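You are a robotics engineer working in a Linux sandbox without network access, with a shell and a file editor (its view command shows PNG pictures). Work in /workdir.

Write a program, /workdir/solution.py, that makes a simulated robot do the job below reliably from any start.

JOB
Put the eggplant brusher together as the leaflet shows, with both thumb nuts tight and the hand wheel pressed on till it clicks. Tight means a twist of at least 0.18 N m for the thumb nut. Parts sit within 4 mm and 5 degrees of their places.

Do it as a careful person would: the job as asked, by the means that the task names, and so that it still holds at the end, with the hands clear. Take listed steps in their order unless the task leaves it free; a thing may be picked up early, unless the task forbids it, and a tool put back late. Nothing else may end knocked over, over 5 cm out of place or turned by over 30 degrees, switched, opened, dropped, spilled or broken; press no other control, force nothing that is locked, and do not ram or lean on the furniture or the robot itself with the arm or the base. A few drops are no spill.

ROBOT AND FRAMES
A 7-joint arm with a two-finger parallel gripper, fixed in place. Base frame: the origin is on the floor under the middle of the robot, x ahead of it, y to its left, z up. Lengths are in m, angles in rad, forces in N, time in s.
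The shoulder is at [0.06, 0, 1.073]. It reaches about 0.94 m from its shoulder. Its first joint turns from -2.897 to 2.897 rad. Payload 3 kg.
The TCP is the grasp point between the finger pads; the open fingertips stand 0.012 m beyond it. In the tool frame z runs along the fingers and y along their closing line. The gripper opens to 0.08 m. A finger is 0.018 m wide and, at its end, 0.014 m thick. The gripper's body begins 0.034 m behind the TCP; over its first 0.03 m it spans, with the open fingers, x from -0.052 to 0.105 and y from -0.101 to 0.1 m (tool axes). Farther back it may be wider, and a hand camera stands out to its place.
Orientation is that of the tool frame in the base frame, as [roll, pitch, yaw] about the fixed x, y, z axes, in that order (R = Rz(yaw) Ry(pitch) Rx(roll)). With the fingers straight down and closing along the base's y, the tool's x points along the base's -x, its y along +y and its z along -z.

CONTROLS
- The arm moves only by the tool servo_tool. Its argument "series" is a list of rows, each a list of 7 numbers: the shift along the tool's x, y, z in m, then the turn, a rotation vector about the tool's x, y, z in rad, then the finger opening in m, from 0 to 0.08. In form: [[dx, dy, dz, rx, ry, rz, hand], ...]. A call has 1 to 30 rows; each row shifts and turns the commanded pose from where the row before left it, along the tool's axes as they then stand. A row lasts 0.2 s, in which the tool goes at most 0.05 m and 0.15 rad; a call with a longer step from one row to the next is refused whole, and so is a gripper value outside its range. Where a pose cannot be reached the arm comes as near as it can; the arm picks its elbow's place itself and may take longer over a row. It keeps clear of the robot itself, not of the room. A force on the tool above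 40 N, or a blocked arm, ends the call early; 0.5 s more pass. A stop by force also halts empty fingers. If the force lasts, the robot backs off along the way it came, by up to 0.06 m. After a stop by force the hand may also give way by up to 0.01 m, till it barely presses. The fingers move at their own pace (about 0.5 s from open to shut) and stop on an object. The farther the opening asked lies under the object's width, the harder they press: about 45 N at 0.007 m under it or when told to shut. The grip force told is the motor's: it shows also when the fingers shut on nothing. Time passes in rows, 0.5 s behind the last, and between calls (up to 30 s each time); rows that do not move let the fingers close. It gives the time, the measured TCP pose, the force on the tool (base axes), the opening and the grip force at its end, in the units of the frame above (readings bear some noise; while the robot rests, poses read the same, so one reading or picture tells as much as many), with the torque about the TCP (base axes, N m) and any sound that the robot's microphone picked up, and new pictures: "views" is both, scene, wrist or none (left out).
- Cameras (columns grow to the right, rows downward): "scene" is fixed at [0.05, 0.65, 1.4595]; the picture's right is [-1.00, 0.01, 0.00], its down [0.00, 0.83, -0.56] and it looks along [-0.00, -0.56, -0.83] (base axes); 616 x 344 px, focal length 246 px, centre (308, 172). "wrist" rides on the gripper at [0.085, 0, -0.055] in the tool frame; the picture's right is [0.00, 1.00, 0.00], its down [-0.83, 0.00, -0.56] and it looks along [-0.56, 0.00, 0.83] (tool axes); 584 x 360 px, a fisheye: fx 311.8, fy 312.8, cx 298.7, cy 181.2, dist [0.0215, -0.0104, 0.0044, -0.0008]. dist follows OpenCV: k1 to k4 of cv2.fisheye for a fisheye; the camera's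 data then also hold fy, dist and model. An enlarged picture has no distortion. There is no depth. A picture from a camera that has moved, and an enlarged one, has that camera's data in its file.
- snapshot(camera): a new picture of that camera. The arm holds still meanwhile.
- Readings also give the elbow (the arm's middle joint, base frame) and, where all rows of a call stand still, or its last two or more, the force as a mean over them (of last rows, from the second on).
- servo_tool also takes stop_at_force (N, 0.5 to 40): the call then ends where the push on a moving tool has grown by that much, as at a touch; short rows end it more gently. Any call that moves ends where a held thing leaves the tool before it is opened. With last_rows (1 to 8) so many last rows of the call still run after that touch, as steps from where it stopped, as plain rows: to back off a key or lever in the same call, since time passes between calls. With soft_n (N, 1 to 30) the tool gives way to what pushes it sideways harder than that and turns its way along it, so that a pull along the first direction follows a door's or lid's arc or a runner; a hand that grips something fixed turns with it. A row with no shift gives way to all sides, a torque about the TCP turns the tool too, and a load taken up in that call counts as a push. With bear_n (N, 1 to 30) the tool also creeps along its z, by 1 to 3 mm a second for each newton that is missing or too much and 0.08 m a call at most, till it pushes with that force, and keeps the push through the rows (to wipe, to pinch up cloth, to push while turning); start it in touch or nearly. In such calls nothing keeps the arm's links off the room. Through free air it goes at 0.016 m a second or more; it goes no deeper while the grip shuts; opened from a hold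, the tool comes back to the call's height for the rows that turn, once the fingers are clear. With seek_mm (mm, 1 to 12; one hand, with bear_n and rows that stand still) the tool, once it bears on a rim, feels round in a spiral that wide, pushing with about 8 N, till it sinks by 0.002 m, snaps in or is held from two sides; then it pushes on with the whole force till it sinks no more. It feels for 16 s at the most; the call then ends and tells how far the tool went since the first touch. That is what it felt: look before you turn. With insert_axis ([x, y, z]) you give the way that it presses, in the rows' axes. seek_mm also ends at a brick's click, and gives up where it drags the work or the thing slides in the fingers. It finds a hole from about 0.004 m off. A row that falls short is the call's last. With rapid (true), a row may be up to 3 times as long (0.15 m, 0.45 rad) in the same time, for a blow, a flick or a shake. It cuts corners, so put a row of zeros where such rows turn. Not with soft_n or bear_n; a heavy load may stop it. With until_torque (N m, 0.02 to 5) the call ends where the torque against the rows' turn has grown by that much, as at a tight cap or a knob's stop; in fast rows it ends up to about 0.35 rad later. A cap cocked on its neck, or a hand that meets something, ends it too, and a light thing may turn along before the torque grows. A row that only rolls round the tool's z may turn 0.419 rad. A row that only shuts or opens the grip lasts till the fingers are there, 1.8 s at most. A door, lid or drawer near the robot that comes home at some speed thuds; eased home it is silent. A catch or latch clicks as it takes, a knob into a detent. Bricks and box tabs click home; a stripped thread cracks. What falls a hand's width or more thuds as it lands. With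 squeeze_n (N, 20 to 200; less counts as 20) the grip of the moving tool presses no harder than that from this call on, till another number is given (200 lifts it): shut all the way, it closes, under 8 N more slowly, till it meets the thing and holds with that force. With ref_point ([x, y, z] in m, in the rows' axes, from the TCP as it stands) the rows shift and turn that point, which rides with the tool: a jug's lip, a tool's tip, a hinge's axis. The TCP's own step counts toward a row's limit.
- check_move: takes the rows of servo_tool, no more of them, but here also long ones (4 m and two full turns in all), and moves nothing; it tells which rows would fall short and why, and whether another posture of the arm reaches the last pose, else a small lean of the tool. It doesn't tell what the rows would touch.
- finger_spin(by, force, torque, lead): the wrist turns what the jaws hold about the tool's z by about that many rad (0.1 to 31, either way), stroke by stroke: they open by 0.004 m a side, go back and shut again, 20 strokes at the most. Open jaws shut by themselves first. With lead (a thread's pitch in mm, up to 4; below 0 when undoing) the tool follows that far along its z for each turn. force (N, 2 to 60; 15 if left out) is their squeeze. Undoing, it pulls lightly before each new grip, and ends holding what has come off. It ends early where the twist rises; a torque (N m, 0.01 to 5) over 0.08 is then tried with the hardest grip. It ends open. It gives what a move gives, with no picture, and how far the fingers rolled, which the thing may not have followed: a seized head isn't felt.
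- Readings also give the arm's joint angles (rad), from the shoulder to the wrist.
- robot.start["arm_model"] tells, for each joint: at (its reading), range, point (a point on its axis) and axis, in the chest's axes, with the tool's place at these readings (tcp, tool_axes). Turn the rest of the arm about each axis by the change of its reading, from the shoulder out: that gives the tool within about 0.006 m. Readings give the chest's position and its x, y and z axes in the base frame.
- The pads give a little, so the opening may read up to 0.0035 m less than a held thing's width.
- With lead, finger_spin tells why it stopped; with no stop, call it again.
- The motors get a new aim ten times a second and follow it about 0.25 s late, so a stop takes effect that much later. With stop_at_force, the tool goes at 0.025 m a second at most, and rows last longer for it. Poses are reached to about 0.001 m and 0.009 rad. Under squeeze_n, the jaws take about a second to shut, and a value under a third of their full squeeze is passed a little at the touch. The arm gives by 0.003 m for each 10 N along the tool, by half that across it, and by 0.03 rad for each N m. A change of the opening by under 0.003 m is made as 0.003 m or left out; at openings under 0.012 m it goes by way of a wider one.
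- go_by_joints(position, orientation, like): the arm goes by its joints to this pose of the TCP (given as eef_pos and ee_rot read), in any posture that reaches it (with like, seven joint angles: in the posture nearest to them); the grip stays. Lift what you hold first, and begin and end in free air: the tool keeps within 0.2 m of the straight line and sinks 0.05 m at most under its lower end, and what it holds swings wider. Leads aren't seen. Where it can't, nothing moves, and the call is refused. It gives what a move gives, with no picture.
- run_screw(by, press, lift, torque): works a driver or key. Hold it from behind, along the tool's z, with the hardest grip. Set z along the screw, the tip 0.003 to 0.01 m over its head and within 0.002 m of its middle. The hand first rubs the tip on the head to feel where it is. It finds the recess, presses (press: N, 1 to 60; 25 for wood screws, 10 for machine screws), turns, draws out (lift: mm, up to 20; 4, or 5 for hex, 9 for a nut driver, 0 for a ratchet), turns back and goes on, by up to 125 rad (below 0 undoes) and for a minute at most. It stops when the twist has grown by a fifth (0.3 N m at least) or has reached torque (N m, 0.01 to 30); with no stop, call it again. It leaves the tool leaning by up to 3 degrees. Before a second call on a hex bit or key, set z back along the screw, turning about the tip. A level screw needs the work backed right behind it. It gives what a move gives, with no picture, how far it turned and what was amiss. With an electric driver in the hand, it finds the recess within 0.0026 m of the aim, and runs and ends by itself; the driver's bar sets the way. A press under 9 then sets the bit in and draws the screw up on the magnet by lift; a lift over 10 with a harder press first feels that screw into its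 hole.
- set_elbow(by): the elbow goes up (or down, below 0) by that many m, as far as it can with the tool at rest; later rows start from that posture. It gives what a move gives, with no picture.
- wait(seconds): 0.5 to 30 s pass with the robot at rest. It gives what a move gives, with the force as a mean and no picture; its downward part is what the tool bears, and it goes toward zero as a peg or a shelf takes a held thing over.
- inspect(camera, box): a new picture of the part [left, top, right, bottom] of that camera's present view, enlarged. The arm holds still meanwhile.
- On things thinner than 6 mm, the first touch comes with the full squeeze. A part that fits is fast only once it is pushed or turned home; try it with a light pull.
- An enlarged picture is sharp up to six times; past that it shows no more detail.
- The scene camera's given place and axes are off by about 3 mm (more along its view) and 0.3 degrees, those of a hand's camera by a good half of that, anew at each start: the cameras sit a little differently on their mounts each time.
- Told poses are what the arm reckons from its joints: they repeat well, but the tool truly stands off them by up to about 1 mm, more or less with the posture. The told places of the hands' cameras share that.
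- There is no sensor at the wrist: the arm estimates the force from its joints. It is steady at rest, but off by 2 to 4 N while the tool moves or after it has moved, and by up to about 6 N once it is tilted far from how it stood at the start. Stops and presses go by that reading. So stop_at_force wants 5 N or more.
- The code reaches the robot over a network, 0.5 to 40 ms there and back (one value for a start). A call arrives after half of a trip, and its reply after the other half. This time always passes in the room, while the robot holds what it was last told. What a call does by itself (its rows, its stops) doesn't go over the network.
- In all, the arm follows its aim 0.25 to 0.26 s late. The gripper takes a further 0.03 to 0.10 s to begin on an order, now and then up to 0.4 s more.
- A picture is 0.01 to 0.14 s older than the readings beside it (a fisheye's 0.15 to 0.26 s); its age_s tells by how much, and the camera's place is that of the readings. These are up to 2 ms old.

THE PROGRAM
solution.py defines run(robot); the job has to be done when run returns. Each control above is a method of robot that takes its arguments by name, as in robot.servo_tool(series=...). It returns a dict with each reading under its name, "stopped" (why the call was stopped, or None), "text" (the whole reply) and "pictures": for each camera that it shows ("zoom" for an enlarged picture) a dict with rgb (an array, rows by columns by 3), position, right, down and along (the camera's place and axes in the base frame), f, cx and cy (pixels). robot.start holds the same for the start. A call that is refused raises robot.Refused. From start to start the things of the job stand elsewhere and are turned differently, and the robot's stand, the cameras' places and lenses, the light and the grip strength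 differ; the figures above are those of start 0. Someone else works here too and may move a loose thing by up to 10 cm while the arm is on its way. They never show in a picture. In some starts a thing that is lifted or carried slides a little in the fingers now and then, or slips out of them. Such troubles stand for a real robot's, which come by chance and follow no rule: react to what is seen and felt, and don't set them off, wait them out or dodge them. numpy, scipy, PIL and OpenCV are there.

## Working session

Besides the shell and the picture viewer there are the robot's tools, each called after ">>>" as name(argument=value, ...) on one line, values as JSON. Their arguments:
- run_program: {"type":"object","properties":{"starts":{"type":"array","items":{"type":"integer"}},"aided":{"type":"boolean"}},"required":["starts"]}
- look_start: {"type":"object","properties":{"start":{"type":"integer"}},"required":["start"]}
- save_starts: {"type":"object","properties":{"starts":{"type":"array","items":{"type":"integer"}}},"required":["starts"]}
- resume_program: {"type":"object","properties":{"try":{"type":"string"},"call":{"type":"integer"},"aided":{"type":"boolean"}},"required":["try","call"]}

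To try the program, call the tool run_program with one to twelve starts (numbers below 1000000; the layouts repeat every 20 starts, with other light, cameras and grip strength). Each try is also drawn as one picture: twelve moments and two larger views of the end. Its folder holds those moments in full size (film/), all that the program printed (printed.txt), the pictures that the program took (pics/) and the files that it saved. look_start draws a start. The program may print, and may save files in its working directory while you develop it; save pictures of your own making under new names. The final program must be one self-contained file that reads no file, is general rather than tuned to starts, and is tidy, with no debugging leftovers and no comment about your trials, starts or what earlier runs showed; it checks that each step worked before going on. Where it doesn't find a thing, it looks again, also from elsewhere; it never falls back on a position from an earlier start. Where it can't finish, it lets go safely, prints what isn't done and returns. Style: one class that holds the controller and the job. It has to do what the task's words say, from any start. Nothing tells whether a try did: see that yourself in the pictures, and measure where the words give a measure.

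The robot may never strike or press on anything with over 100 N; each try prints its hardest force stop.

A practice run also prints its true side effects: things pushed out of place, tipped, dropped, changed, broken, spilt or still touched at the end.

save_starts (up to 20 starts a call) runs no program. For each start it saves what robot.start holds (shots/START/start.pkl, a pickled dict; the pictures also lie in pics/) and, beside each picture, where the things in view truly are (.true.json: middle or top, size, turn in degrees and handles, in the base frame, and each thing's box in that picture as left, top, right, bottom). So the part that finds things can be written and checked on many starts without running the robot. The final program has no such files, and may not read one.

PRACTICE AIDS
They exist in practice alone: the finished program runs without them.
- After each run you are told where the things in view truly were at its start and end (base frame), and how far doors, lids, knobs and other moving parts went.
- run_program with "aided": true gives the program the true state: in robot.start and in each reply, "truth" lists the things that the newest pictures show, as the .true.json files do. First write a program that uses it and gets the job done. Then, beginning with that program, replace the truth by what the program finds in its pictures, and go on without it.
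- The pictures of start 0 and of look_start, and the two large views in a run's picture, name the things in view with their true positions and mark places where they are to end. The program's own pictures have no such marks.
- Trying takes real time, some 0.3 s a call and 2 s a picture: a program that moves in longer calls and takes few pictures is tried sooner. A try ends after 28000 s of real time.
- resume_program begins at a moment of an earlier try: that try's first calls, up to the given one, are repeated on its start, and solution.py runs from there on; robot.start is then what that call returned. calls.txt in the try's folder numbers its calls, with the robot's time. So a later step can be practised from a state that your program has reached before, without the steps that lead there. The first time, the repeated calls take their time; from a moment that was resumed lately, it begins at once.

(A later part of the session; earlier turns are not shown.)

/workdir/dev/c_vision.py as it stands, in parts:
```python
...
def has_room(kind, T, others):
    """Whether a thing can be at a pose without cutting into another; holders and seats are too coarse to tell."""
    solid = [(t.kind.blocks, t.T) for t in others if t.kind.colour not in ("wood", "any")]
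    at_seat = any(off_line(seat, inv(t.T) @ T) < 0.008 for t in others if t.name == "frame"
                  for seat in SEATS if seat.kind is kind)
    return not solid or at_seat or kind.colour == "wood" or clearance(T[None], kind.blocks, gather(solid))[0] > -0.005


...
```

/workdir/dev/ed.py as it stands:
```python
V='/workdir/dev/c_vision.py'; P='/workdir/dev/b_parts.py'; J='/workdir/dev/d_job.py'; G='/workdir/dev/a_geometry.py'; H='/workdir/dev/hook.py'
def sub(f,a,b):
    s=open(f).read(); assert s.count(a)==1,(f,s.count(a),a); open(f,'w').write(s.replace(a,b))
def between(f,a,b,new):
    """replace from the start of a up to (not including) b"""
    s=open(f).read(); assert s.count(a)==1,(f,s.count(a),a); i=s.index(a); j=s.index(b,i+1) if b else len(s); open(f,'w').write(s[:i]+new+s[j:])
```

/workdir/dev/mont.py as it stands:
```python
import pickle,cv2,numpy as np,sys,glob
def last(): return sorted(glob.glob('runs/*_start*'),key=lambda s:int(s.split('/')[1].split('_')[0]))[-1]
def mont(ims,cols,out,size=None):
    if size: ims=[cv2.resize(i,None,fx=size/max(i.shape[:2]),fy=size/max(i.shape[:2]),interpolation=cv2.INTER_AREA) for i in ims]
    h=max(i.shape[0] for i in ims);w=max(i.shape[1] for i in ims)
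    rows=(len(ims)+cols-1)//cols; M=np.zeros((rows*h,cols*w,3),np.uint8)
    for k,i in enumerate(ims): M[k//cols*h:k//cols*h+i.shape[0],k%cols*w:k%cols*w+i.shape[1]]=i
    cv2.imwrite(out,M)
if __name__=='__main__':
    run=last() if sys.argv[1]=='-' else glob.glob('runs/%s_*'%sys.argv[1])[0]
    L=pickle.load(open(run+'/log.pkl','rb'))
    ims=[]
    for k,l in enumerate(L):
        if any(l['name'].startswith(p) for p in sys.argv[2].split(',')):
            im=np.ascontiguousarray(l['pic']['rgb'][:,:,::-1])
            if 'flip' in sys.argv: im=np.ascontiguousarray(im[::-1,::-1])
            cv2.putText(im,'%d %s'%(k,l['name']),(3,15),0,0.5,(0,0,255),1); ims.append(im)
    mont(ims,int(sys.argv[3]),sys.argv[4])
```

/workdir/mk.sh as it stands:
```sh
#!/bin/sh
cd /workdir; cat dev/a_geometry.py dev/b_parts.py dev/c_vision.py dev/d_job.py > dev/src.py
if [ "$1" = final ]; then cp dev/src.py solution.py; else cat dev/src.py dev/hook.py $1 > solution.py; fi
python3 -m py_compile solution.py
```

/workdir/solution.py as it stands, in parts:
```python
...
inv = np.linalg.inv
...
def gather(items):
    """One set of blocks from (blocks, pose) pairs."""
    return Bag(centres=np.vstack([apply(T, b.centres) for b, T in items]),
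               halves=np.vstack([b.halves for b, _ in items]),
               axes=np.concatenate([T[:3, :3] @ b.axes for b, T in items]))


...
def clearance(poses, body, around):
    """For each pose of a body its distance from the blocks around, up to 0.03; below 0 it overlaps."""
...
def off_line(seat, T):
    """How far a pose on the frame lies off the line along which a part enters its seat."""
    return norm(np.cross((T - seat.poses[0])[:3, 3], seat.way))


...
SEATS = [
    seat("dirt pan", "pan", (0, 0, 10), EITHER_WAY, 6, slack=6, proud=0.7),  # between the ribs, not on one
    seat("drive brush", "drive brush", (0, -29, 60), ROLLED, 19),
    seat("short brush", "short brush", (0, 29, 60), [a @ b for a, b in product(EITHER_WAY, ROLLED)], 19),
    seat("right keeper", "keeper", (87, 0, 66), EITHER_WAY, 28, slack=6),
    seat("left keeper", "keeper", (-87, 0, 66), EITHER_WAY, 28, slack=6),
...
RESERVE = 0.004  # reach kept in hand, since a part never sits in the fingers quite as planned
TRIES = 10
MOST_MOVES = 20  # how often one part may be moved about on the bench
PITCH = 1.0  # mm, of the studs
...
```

```bash
cd /workdir; cat dev/pics.py; sed -n '228,400p' runs/069_start445/calls.txt | cut -c1-70 | awk '{printf "%s | ", $0} NR%4==0{print ""}' | cut -c1-330 | head -50
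```

```text
import json,glob,sys,cv2,numpy as np; sys.path.insert(0,'/workdir/dev')
from mont import mont
def pics(run):
    d=glob.glob('/workdir/runs/%s*'%run)[0]; ns=[int(l.split()[0]) for l in open(d+'/calls.txt') if 'inspect' in l]
    out={}
    for n,f in zip(ns,sorted(glob.glob(d+'/pics/*zoom.png'))):
        p=json.load(open(f[:-3]+'json')); p['rgb']=np.ascontiguousarray(cv2.imread(f)[:,:,::-1]); out[n]=p
    return out
if __name__=='__main__':
    P=pics(sys.argv[1]); ims=[]
    for n in map(int,sys.argv[2].split(',')):
        im=np.ascontiguousarray(P[n]['rgb'][:,:,::-1]); cv2.putText(im,str(n),(3,25),0,1,(0,0,255),2); ims.append(im)
    mont(ims,int(sys.argv[3]),'/workdir/v/a.png',int(sys.argv[4]))
228 383.9 s go_by_joints | 229 385.0 s servo_tool | 230 386.0 s wait | 231 386.0 s inspect | 
232 387.6 s servo_tool | 233 388.6 s servo_tool | 234 389.9 s servo_tool | 235 392.3 s go_by_joints | 
236 393.3 s wait | 237 393.3 s inspect | 238 397.3 s go_by_joints | 239 398.3 s wait | 
240 398.3 s inspect | 241 406.1 s servo_tool | 242 409.7 s go_by_joints | 243 410.6 s servo_tool | 
244 411.6 s wait | 245 411.6 s inspect | 246 413.9 s servo_tool | 247 415.6 s servo_tool | 
248 416.7 s servo_tool | 249 419.6 s servo_tool | 250 420.4 s servo_tool | 251 421.3 s servo_tool | 
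252 423.0 s servo_tool | 253 424.3 s servo_tool | 254 426.1 s servo_tool | 255 428.5 s go_by_joints | 
256 429.5 s wait | 257 429.5 s inspect | 258 433.2 s go_by_joints | 259 434.2 s wait | 
260 434.2 s inspect | 261 437.3 s servo_tool | 262 440.6 s go_by_joints | 263 441.6 s wait | 
264 441.7 s inspect | 265 445.6 s go_by_joints | 266 446.6 s wait | 267 446.6 s inspect | 
268 450.8 s servo_tool | 269 453.5 s go_by_joints | 270 454.7 s servo_tool | 271 455.7 s wait | 
272 455.8 s inspect | 273 458.1 s servo_tool | 274 459.7 s servo_tool | 275 460.8 s servo_tool | 
276 461.8 s wait | 277 461.8 s inspect | 278 464.0 s servo_tool | 279 470.9 s servo_tool | 
280 472.2 s servo_tool | 281 473.2 s wait | 282 473.2 s inspect | 283 474.2 s servo_tool | 
284 475.6 s servo_tool | 285 477.0 s servo_tool | 286 478.5 s servo_tool | 287 480.2 s servo_tool | 
288 481.1 s servo_tool | 289 482.5 s servo_tool | 290 487.0 s go_by_joints | 291 488.0 s wait | 
292 488.0 s inspect | 293 493.4 s go_by_joints | 294 494.4 s wait | 295 494.4 s inspect | 
296 496.4 s servo_tool | 297 499.9 s go_by_joints | 298 500.9 s wait | 299 500.9 s inspect | 
300 509.1 s go_by_joints | 301 510.2 s wait | 302 510.2 s inspect | 303 512.8 s go_by_joints | 
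304 513.8 s wait | 305 513.8 s inspect | 306 519.0 s servo_tool | 307 526.4 s go_by_joints | 
308 527.4 s wait | 309 527.5 s inspect | 310 531.3 s go_by_joints | 311 532.4 s wait | 
312 532.4 s inspect | 313 563.3 s servo_tool | 314 566.5 s go_by_joints | 315 567.5 s wait | 
316 567.5 s inspect | 317 570.4 s go_by_joints | 318 571.4 s wait | 319 571.4 s inspect | 
320 600.5 s servo_tool | 321 604.2 s go_by_joints | 322 605.2 s wait | 323 605.2 s inspect | 
324 608.6 s go_by_joints | 325 609.6 s wait | 326 609.6 s inspect | 327 615.7 s servo_tool | 
328 619.0 s go_by_joints | 329 619.7 s servo_tool | 330 620.7 s wait | 331 620.7 s inspect | 
332 623.1 s servo_tool | 333 624.8 s servo_tool | 334 625.9 s servo_tool | 335 627.0 s servo_tool | 
336 628.6 s servo_tool | 337 629.5 s servo_tool | 338 630.8 s servo_tool | 339 632.0 s go_by_joints | 
340 633.1 s wait | 341 633.1 s inspect | 342 638.3 s go_by_joints | 343 639.3 s wait | 
344 639.3 s inspect | 345 641.3 s servo_tool | 346 643.1 s go_by_joints | 347 644.1 s wait | 
348 644.1 s inspect | 349 646.2 s go_by_joints | 350 647.2 s wait | 351 647.2 s inspect | 
352 648.8 s go_by_joints | 353 649.8 s wait | 354 649.8 s inspect | 355 654.6 s servo_tool | 
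356 656.6 s go_by_joints | 357 657.6 s wait | 358 657.6 s inspect | 359 663.1 s go_by_joints | 
360 664.1 s wait | 361 664.1 s inspect | 362 667.1 s servo_tool | 363 671.8 s go_by_joints | 
364 672.7 s servo_tool | 365 673.7 s wait | 366 673.7 s inspect | 367 676.1 s servo_tool | 
368 677.8 s servo_tool | 369 679.0 s servo_tool | 370 680.0 s wait | 371 680.0 s inspect | 
372 682.2 s servo_tool | 373 687.4 s servo_tool | 374 688.4 s wait | 375 688.4 s inspect | 
376 692.1 s servo_tool | 377 694.1 s servo_tool | 378 695.2 s servo_tool | 379 697.0 s servo_tool | 
380 698.3 s servo_tool | 381 699.6 s servo_tool | 382 704.5 s go_by_joints | 383 705.5 s wait | 
384 705.5 s inspect | 385 711.1 s go_by_joints | 386 712.1 s wait | 387 712.1 s inspect | 
388 715.9 s servo_tool | 389 719.1 s go_by_joints | 390 720.2 s servo_tool | 391 721.2 s wait | 
392 721.2 s inspect | 393 723.6 s servo_tool | 394 725.3 s servo_tool | 395 726.5 s servo_tool | 
396 727.5 s wait | 397 727.5 s inspect | 398 729.7 s servo_tool | 399 736.4 s servo_tool | 
400 738.1 s servo_tool | 
```

```bash
cd /workdir; python3 dev/pics.py 069_start445 237,240,245,257,264,272,277,282,292,295,309,312,323,326,331,341,358,361,366,371 5 320
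```

```text
(no output)
```

View /workdir/v/a.png

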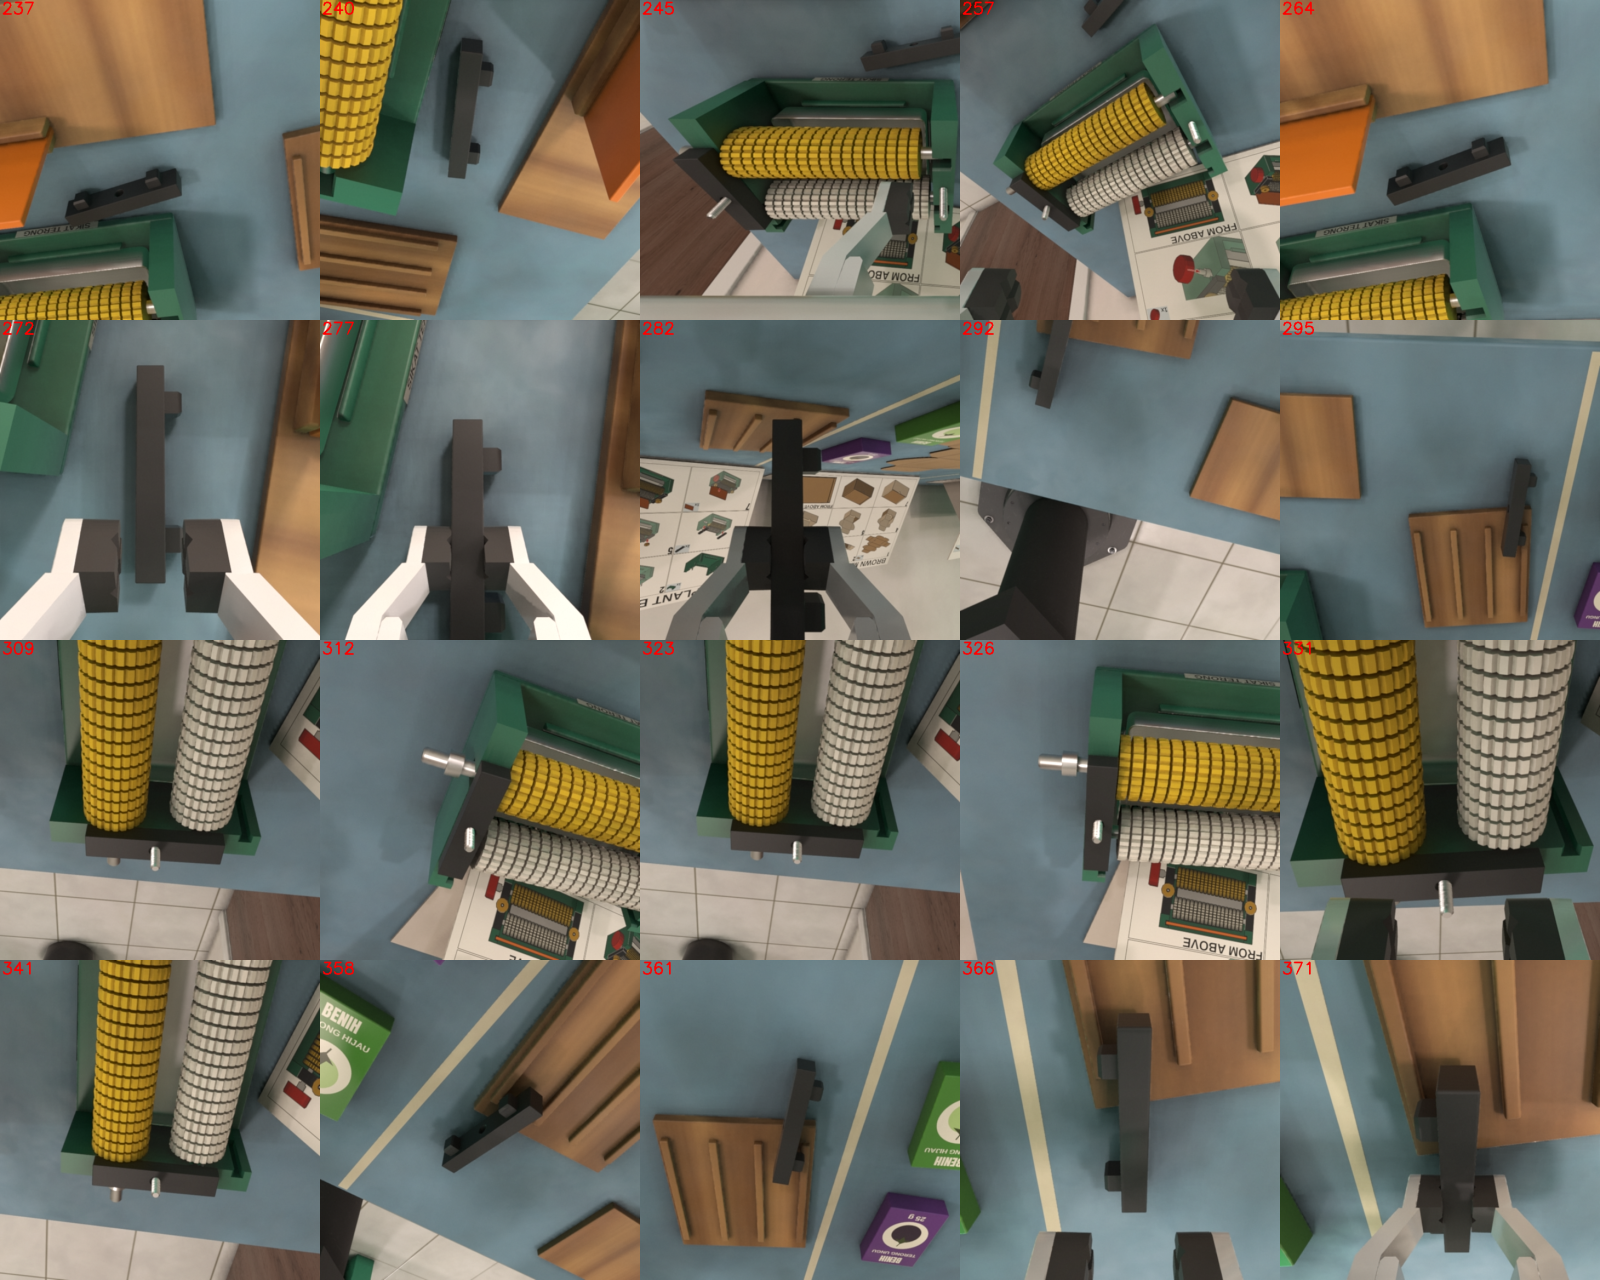

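```bash
cd /workdir; sed -n '/^def shrink/,/^def follow_hold/p' dev/c_vision.py
```

```text
def shrink(view, kind, others, level):
    """The evidence of a view, scaled down to what the kind's size calls for."""
    across = kind.size * pixels_per_m(view, on_level(view, view.centre, level))
    side = int(np.clip((45 + 150 * kind.size) / across, 0.1, 1) * view.shape[1])
    scale = side / view.shape[1]
    size = (side, int(round(view.shape[0] * scale)))
    own, lacking = (cv2.resize(m.astype(np.float32), size, interpolation=cv2.INTER_AREA)
                    for m in evidence(view, kind, others, level + 10 * MM))
    return Bag(view=view, scale=scale, own=own, lacking=lacking, whole=np.ones_like(own))


def window(image, corner, shape):
    return cv2.warpAffine(image, np.float32([[1, 0, -corner[0]], [0, 1, -corner[1]]]), shape[::-1],
                          flags=cv2.INTER_NEAREST)


def agreement(maps, kind, T):
    """How well the colour fills the thing's outline and stops there (up to 1), and how much of it shows."""
    total = seen = 0.0
    for m in maps:
        if (apply(T, kind.middle) - m.view.T[:3, 3]) @ m.view.T[:3, 2] < 0.03:
            continue
        inside, rim, corner = stamp(m.view, kind, T, m.scale)
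        own, lacking = window(m.own, corner, inside.shape), window(m.lacking, corner, inside.shape)
        shown = ((own + lacking) * inside).sum()
        spill = (own * rim).sum() / max((window(m.whole, corner, rim.shape) * rim).sum(), 0.05)
        total += ((own - lacking) * inside).sum() - shown * spill
        seen += shown
    return total / max(seen, 0.7), seen


def resting(kind, R, point, level):
    """The pose of a thing that lies on a level with its middle over a point."""
    T = pose((0, 0, 0), R)
    return shifted(T, [*(point - R @ kind.middle)[:2], level - apply(T, kind.corners)[:, 2].min()])


def best_overlap(m, kind, R, point, level, radius):
    """Slides the outline of a thing that lies turned by R over a view, round a point; the best (score, pose)."""
    T = resting(kind, R, point, level)
    reach = int(radius * pixels_per_m(m.view, point) * m.scale) + 2
    inside, rim, corner = stamp(m.view, kind, T, m.scale)
    shape = tuple(np.add(inside.shape, 2 * reach))
    own, lacking = window(m.own, corner - reach, shape), window(m.lacking, corner - reach, shape)
    score = cv2.matchTemplate(own - lacking, inside, cv2.TM_CCORR) - cv2.matchTemplate(own, rim, cv2.TM_CCORR)
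    _, value, _, at = cv2.minMaxLoc(score)
    middle = apply(T, kind.middle)
    pixel = project(m.view, middle) + (np.array(at) - reach) / m.scale
    return value + favour(kind, T), shifted(T, on_level(m.view, pixel, middle[2]) - middle)


def likely_poses(m, kind, point, level, fallen):
    """Distinct poses round a point whose outlines suit a view."""
    found = []
    for rest in kind.rests + kind.props * fallen:
        on_end = kind.axis is not None and abs(rest[2, kind.axis]) > 0.9
        found += [best_overlap(m, kind, angles(z=yaw) @ rest, point, level, kind.size / 2)
                  for yaw in ([0] if on_end else range(0, kind.yaws, 18))]
    found.sort(key=lambda f: -f[0])
    chosen = []
    for value, T in found:
        new = all(attitude_gap(kind, T, other) > 40 for other in chosen)
        if new and len(chosen) < 8 and value > max(found[0][0] - 0.25, 0):
            near = [best_overlap(m, kind, angles(z=yaw) @ T[:3, :3], apply(T, kind.middle), level, kind.size / 10)
                    for yaw in (-8, -4, 0, 4, 8)]
            chosen.append(max(near, key=lambda f: f[0])[1])
    return chosen


def favour(kind, T):
    """A thing most likely lies its usual way."""
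    return 0.05 * (T[2, 2] > 0.95 or kind.axis == 0 and abs(T[2, 0]) < 0.2)


def attitude_gap(kind, A, B):
    """The angle in degrees between two poses of a thing; a round thing's own spin doesn't count."""
    if kind.axis is None:
        return np.degrees(norm(turn_vector(A[:3, :3].T @ B[:3, :3])))
    return np.degrees(np.arccos(np.clip(A[:3, kind.axis] @ B[:3, kind.axis], -1, 1)))


def visible_edges(view, kind, T, around):
    eye = apply(inv(T), view.T[:3, 3])
    toward = unit(eye - kind.points)
    a, b = (toward * kind.first).sum(1), (toward * kind.second).sum(1)
    points = apply(T, kind.points)
    index = np.flatnonzero(np.where(kind.sharp, np.maximum(a, b) > 0.02, a * b < 0)
                           & in_picture(view, project(view, points), 4))
    index = index[~behind_solids(kind.solids, kind.points[index], eye)]
    return index[~behind_blocks(gather([(view.near, np.eye(4))] + around), points[index], view.T[:3, 3])]


def match_edges(view, kind, T, index, reach):
    """For edge points of the model: the offset in pixels to the edge in the picture, its worth and its slope."""
    points = apply(T, kind.points[index])
    pixels = project(view, points)
    along = unit(project(view, points + kind.tangents[index] @ T[:3, :3].T * MM) - pixels)
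    across = np.c_[-along[:, 1], along[:, 0]]
    steps = np.arange(-int(reach) - 4, int(reach) + 5)
    line = np.float32(pixels[:, None] + steps[:, None] * across[:, None])
    tones = sum(cv2.remap(view.tone, line + np.float32(side * along[:, None]), None, cv2.INTER_LINEAR,
                          borderMode=cv2.BORDER_REPLICATE) for side in (-1.5, 0, 1.5)) / 3
    own = cv2.remap(np.uint8(view.masks[kind.colour] | doubtful(view, kind.colour)), line, None, cv2.INTER_NEAREST)
    slope = norm(tones[:, 2:] - tones[:, :-2], axis=2)
    before, here, after = slope[:, :-2], slope[:, 1:-1], slope[:, 2:]
    worth = np.where(cv2.dilate(own, np.ones((1, 7), np.uint8))[:, 2:-2] | kind.bare[index, None], 1.0, 0.3)
    peaks = ((here >= before) & (here > after)) * worth * np.minimum(here, 1.5)
    peaks *= np.exp(-0.5 * (steps[2:-2] / reach) ** 2)
    best = np.arange(len(points)), peaks.argmax(1)
    before, here, after = before[best], here[best], after[best]
    fraction = 0.5 * (before - after) / np.minimum(before - 2 * here + after, -1e-6)
    offset = steps[2:-2][best[1]] + np.clip(fraction, -0.5, 0.5)
    q = (points - view.T[:3, 3]) @ view.T[:3, :3]
    gradient = (np.c_[across, -(across * q[:, :2]).sum(1) / q[:, 2]] * view.f / q[:, 2:]) @ view.T[:3, :3].T
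    return points, offset, (peaks[best] > 0) * worth[best] * np.clip((here - 0.15) / 0.5, 0, 1), gradient


def fit_edges(views, kind, T, pivot, spread, around, reaches=(5, 3.5, 2.5, 1.5, 1, 0.6, 0.4), mount=None):
    """Moves a pose till the model's edges lie on those of the views; gives it with the share that do.

    spread: how far it may plausibly shift (mm) along and turn (degrees) about the axes of pivot.
    reaches: how far (mm) to look for an edge in each round. With a mount, that is fitted too, in place.
    """
    play = [] if mount is None else [3 * MM] * 3 + [0.004] * 3
    sigma = np.r_[np.array(spread[:3]) * MM, np.radians(spread[3:]), play]
    x, local, quality = np.zeros(len(sigma)), inv(pivot) @ T, 0.0
    for count, reach in enumerate(reaches):
        if count % 3 == 0:
            shown = [(v, i) for v in views for i in [visible_edges(v, kind, T, around)] if len(i) > 5]
        if not shown:
            break
        rows = []
        for view, index in shown:
            pixels = float(np.clip(reach * MM * pixels_per_m(view, T[:3, 3]), 2, 30))
            points, offset, worth, g = match_edges(view, kind, T, index, pixels)
            A, C = pivot[:3, :3], view.T[:3, :3]
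            rows.append(np.c_[offset, worth, np.full(len(g), pixels), g @ A,
                              np.cross(points - apply(pivot, x[:3]), g) @ A,
                              -g @ C, -np.cross(points - view.T[:3, 3], g) @ C])
        rows = np.vstack(rows)
        offset, worth, pixels, J = rows[:, 0], rows[:, 1], rows[:, 2], rows[:, 3:3 + len(x)]
        step = np.zeros(len(x))
        for share in (1, 2, 3, 3):
            w = worth / (1 + ((offset - J @ step) * share / pixels) ** 2) ** 2 / 4
            step = np.linalg.solve(J.T @ (J * w[:, None]) + np.diag(sigma ** -2), J.T @ (w * offset) - x / sigma ** 2)
        x += step
        T = pivot @ pose(x[:3], turn(x[3:6])) @ local
        quality = float(np.mean(worth * (np.abs(offset - J @ step) < np.maximum(pixels * 0.75, 1.2))))
        if mount is not None:
            mount[:] = mount @ pose(step[6:9], turn(step[9:]))
            for view in views:
                view.T = view.told @ mount
    return unspun(kind, T, pivot @ local), quality


def unspun(kind, T, like):
    """A round thing's pose without the spin about its own axis that it has against another pose."""
    if kind.axis is None:
        return T
    old, new = like[:3, kind.axis], T[:3, kind.axis]
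    return pose(T[:3, 3], turn(unit(np.cross(old, new)) * np.radians(attitude_gap(kind, like, T))) @ like[:3, :3])


def edge_tally(views, kind, T, around):
    """How many edge points of the model the views bear out, and how many should show."""
    matched = count = 0
    for view in views:
        index = visible_edges(view, kind, T, around)
        if len(index):
            reach = max(2.0, 0.8 * MM * pixels_per_m(view, T[:3, 3]))
            _, offset, worth, _ = match_edges(view, kind, T, index, reach)
            matched, count = matched + (worth * (np.abs(offset) < reach)).sum(), count + len(index)
    return np.array([matched, count])


def has_room(kind, T, others):
    """Whether a thing can be at a pose without cutting into another; holders and seats are too coarse to tell."""
    solid = [(t.kind.blocks, t.T) for t in others if t.kind.colour not in ("wood", "any")]
    at_seat = any(off_line(seat, inv(t.T) @ T) < 0.008 for t in others if t.name == "frame"
                  for seat in SEATS if seat.kind is kind)
    return not solid or at_seat or kind.colour == "wood" or clearance(T[None], kind.blocks, gather(solid))[0] > -0.005


def measure(views, maps, kind, T, others, spread):
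    """Fits a lying thing near a pose; the score joins the agreement of its outline and of its edges."""
    around = [(t.kind.blocks, t.T) for t in others]
    T, quality = fit_edges(views, kind, T, pose(apply(T, kind.middle)), spread, around)
    filled, seen = agreement(maps, kind, T)
    return Bag(T=T, score=(filled + quality) / 2 + favour(kind, T), filled=filled, quality=quality, seen=seen,
               denied=seen > 0.3 and filled * max(0.7 / seen, 1) + 2 * quality < 0.65)


def colour_patches(m, kind, level):
    """Where a view shows most of the kind's colour on the bench, as (rank, map, point).

    A patch that goes on beyond the bench ranks low, since it may be the floor.
    """
    width = max(3, int(0.6 * kind.size * m.scale * pixels_per_m(m.view, on_level(m.view, m.view.centre, level))))
    field = cv2.resize(np.float32(m.view.field), m.own.shape[::-1])
    amount = cv2.blur(m.own * field, (width, width), borderType=cv2.BORDER_CONSTANT)
    beyond = cv2.blur(m.own * (1 - field), (2 * width, 2 * width))
    rank = amount * (amount > 0.04) / (1 + 6 * beyond)
    for _ in range(4):
        _, value, _, at = cv2.minMaxLoc(rank)
        cv2.circle(rank, at, int(1.3 * width), 0, -1)
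        if value > 0:
            yield value, m, on_level(m.view, np.array(at) / m.scale, level + kind.height / 2)


def jostle(views, maps, kind, best, others, merit):
    """Improves a poor fit by trying poses all round it, for a thing may have come to rest at any slant."""
    chance = np.random.default_rng(0)
    for _ in range(80):
        if best.quality > 0.78 and merit(best) > 0.8:
            break
        middle, scale = apply(best.T, kind.middle), chance.uniform(0.3, 1)
        trials = [pose(middle + chance.normal(0, 0.1 * scale * kind.size, 3), turn(chance.normal(0, 0.35 * scale, 3)))
                  @ shifted(best.T, -middle) for _ in range(6)]
        fit = measure(views, maps, kind, max(trials, key=lambda T: agreement(maps, kind, T)[0]), others, FREE)
        best = max(best, fit, key=merit)
    return best


def first_guesses(maps, kind, level, heights, wanted, fallen):
    """The most promising poses at the patches of a kind's colour; wanted tells which points are worth a try."""
    def promise(T, height):
        filled, seen = agreement(maps, kind, T)
        return filled + favour(kind, T) + 0.1 * min(seen, 1.5) - 0.5 * abs(height), T

    tried, starts = [], []
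    for _, m, point in sorted((p for m in maps for p in colour_patches(m, kind, level)), key=lambda p: -p[0]):
        if not wanted(point) or len(tried) == 10 or sum(norm(point - p) < kind.size / 2 for p in tried) > 1:
            continue
        tried.append(point)
        for T in likely_poses(m, kind, point, level, fallen):
            middle = apply(T, kind.middle)
            u, v = np.clip(project(m.view, middle), 0, np.array(m.view.shape[::-1]) - 1).astype(int)
            ray = m.view.T[:3, 3] - middle
            if m.view.field[v, u]:
                starts.append(max((promise(shifted(T, ray * h / ray[2]), h) for h in heights), key=lambda s: s[0]))
    starts.sort(key=lambda s: -s[0])
    chosen = [T for value, T in starts[:6] if value > max(starts[0][0] - 0.2, 0.15)]
    for value, T in starts:
        elsewhere = all(norm(apply(T, kind.middle) - apply(other, kind.middle)) > kind.size / 2 for other in chosen)
        if elsewhere and value > max(starts[0][0] - 0.5, 0.15) and len(chosen) < 9:
            chosen.append(T)
    return chosen


def detect(views, kind, others, level, spread, heights=(0,), guess=None, least=FOUND, fallen=False, avoid=(),
           like=None):
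    """Searches the views for a thing of a kind; the best find with at least some score, if there is one.

    With a guess of its pose it looks only near that, else anywhere but near the points to avoid.
    fallen: it may lie at any slant. like: an earlier pose of a thing that can't have been turned right round since.
    """
    def wanted(point):
        if guess is None:
            return all(norm((point - other)[:2]) > kind.size / 2 for other in avoid)
        return norm((point - apply(guess, kind.middle))[:2]) < 0.03 + kind.size / 2

    def possible(fit):
        sunk = spread is LOOSE and apply(fit.T, kind.corners)[:, 2].min() < level - 0.012
        return not sunk and has_room(kind, fit.T, others)

    def merit(fit):
        return fit.score + 0.1 * min(fit.seen, 1.5) - 0.3 * (not possible(fit))

    maps = [shrink(v, kind, others, level) for v in views]
    starts = first_guesses(maps, kind, level, heights, wanted, fallen) + [guess] * (guess is not None)
    if not starts:
        return None
    best = max((measure(views, maps, kind, T, others, spread) for T in starts), key=merit)
    if spread is LOOSE and least < SURE and (fallen or 0.3 < best.score < SURE):
        best = jostle(views, maps, kind, best, others, merit)
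    if kind.twin is not None:
        around = [(t.kind.blocks, t.T) for t in others]
        gain = edge_tally(views, kind, best.T @ kind.twin, around) - edge_tally(views, kind, best.T, around)
        if gain[0] > 0.4 * gain[1] if like is None else attitude_gap(kind, best.T, like) > 90:
            best = measure(views, maps, kind, best.T @ kind.twin, others, spread)
    return best if best.score > least and best.seen > 0.3 and possible(best) else None


def follow_hold(view, kind, known, tool, around, doubt):
```

```bash
cd /workdir; export OMP_NUM_THREADS=1; cat > /tmp/e.py <<'E'
exec(open('/workdir/dev/ed.py').read())
between(V,'def has_room','def measure','''def has_room(kind, T, others):
    """Whether a thing can be at a pose without cutting into another; holders and seats are too coarse to tell."""
    at_seat = any(off_line(seat, inv(t.T) @ T) < 0.008 for t in others if t.name == "frame"
                  for seat in SEATS if seat.kind is kind)
    solid = [(t.kind.blocks, t.T) for t in others
             if t.kind.colour not in ("wood", "any") and (t.kind is kind or not at_seat)]
    return not solid or kind.colour == "wood" or clearance(T[None], kind.blocks, gather(solid))[0] > -0.005


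''')
sub(J,'TRIES = 10\n','TRIES = 14\n')
E
python3 /tmp/e.py; sed -n '/^def evidence/,/^def stamp/p' dev/c_vision.py; grep -n "^FOUND\|^SURE" dev/*.py | grep c_vis; ./mk.sh final; awk 'length>120{print FILENAME": "FNR}' solution.py; (timeout 500 python3 dev/mc.py keeper 200 300 > /tmp/mc_k.txt 2>&1 &) ; timeout 500 python3 dev/mc.py pan 600 800; sleep 60; cat /tmp/mc_k.txt
```

```text
def evidence(view, kind, others, floor):
    """Where a view shows the kind's colour and no other thing claims it, and where it plainly doesn't."""
    corners = block_corners(gather([(view.near, np.eye(4))] + [(t.kind.blocks, t.T) for t in others]))
    ahead = ((corners - view.T[:3, 3]) @ view.T[:3, 2]).min(1) > 5 * MM
    covered = paint(view.shape, project(view, corners[ahead & (corners[..., 2].max(1) > floor)]))
    coloured = np.any([view.masks[colour] for colour in kind.colours], 0)
    own = coloured & ~paint(view.shape, project(view, block_corners(view.near)))
    for colour in {t.kind.colour for t in others}:
        own &= ~(view.masks[colour] & paint(view.shape, [o for t in others if t.kind.colour == colour
                                                         for o in outlines(view, t.kind, t.T)]))
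    return own, ~coloured & ~covered & ~doubtful(view, kind.colour)


def stamp(view, kind, T, scale):
dev/c_vision.py:4:FOUND = 0.52  # the score from which a fit counts as the thing
dev/c_vision.py:5:SURE = 0.68  # and from which nothing else can pass for it
pan [  0 184  13   3] 222s
209 [16. 89.] r 0.58 shift[ 22. -27.]/6 drag20/80 drag20/80 drag20/90 aside102 ok6
254 [114.  30.] r 0.53 shift[-14.  -1.]/-5 drag140/36 aside80 ok6
```

```bash
cd /workdir; pkill -f mc.py; ./mk.sh final; cp solution.py dev/final_d.py
```

```text
(no output)
```

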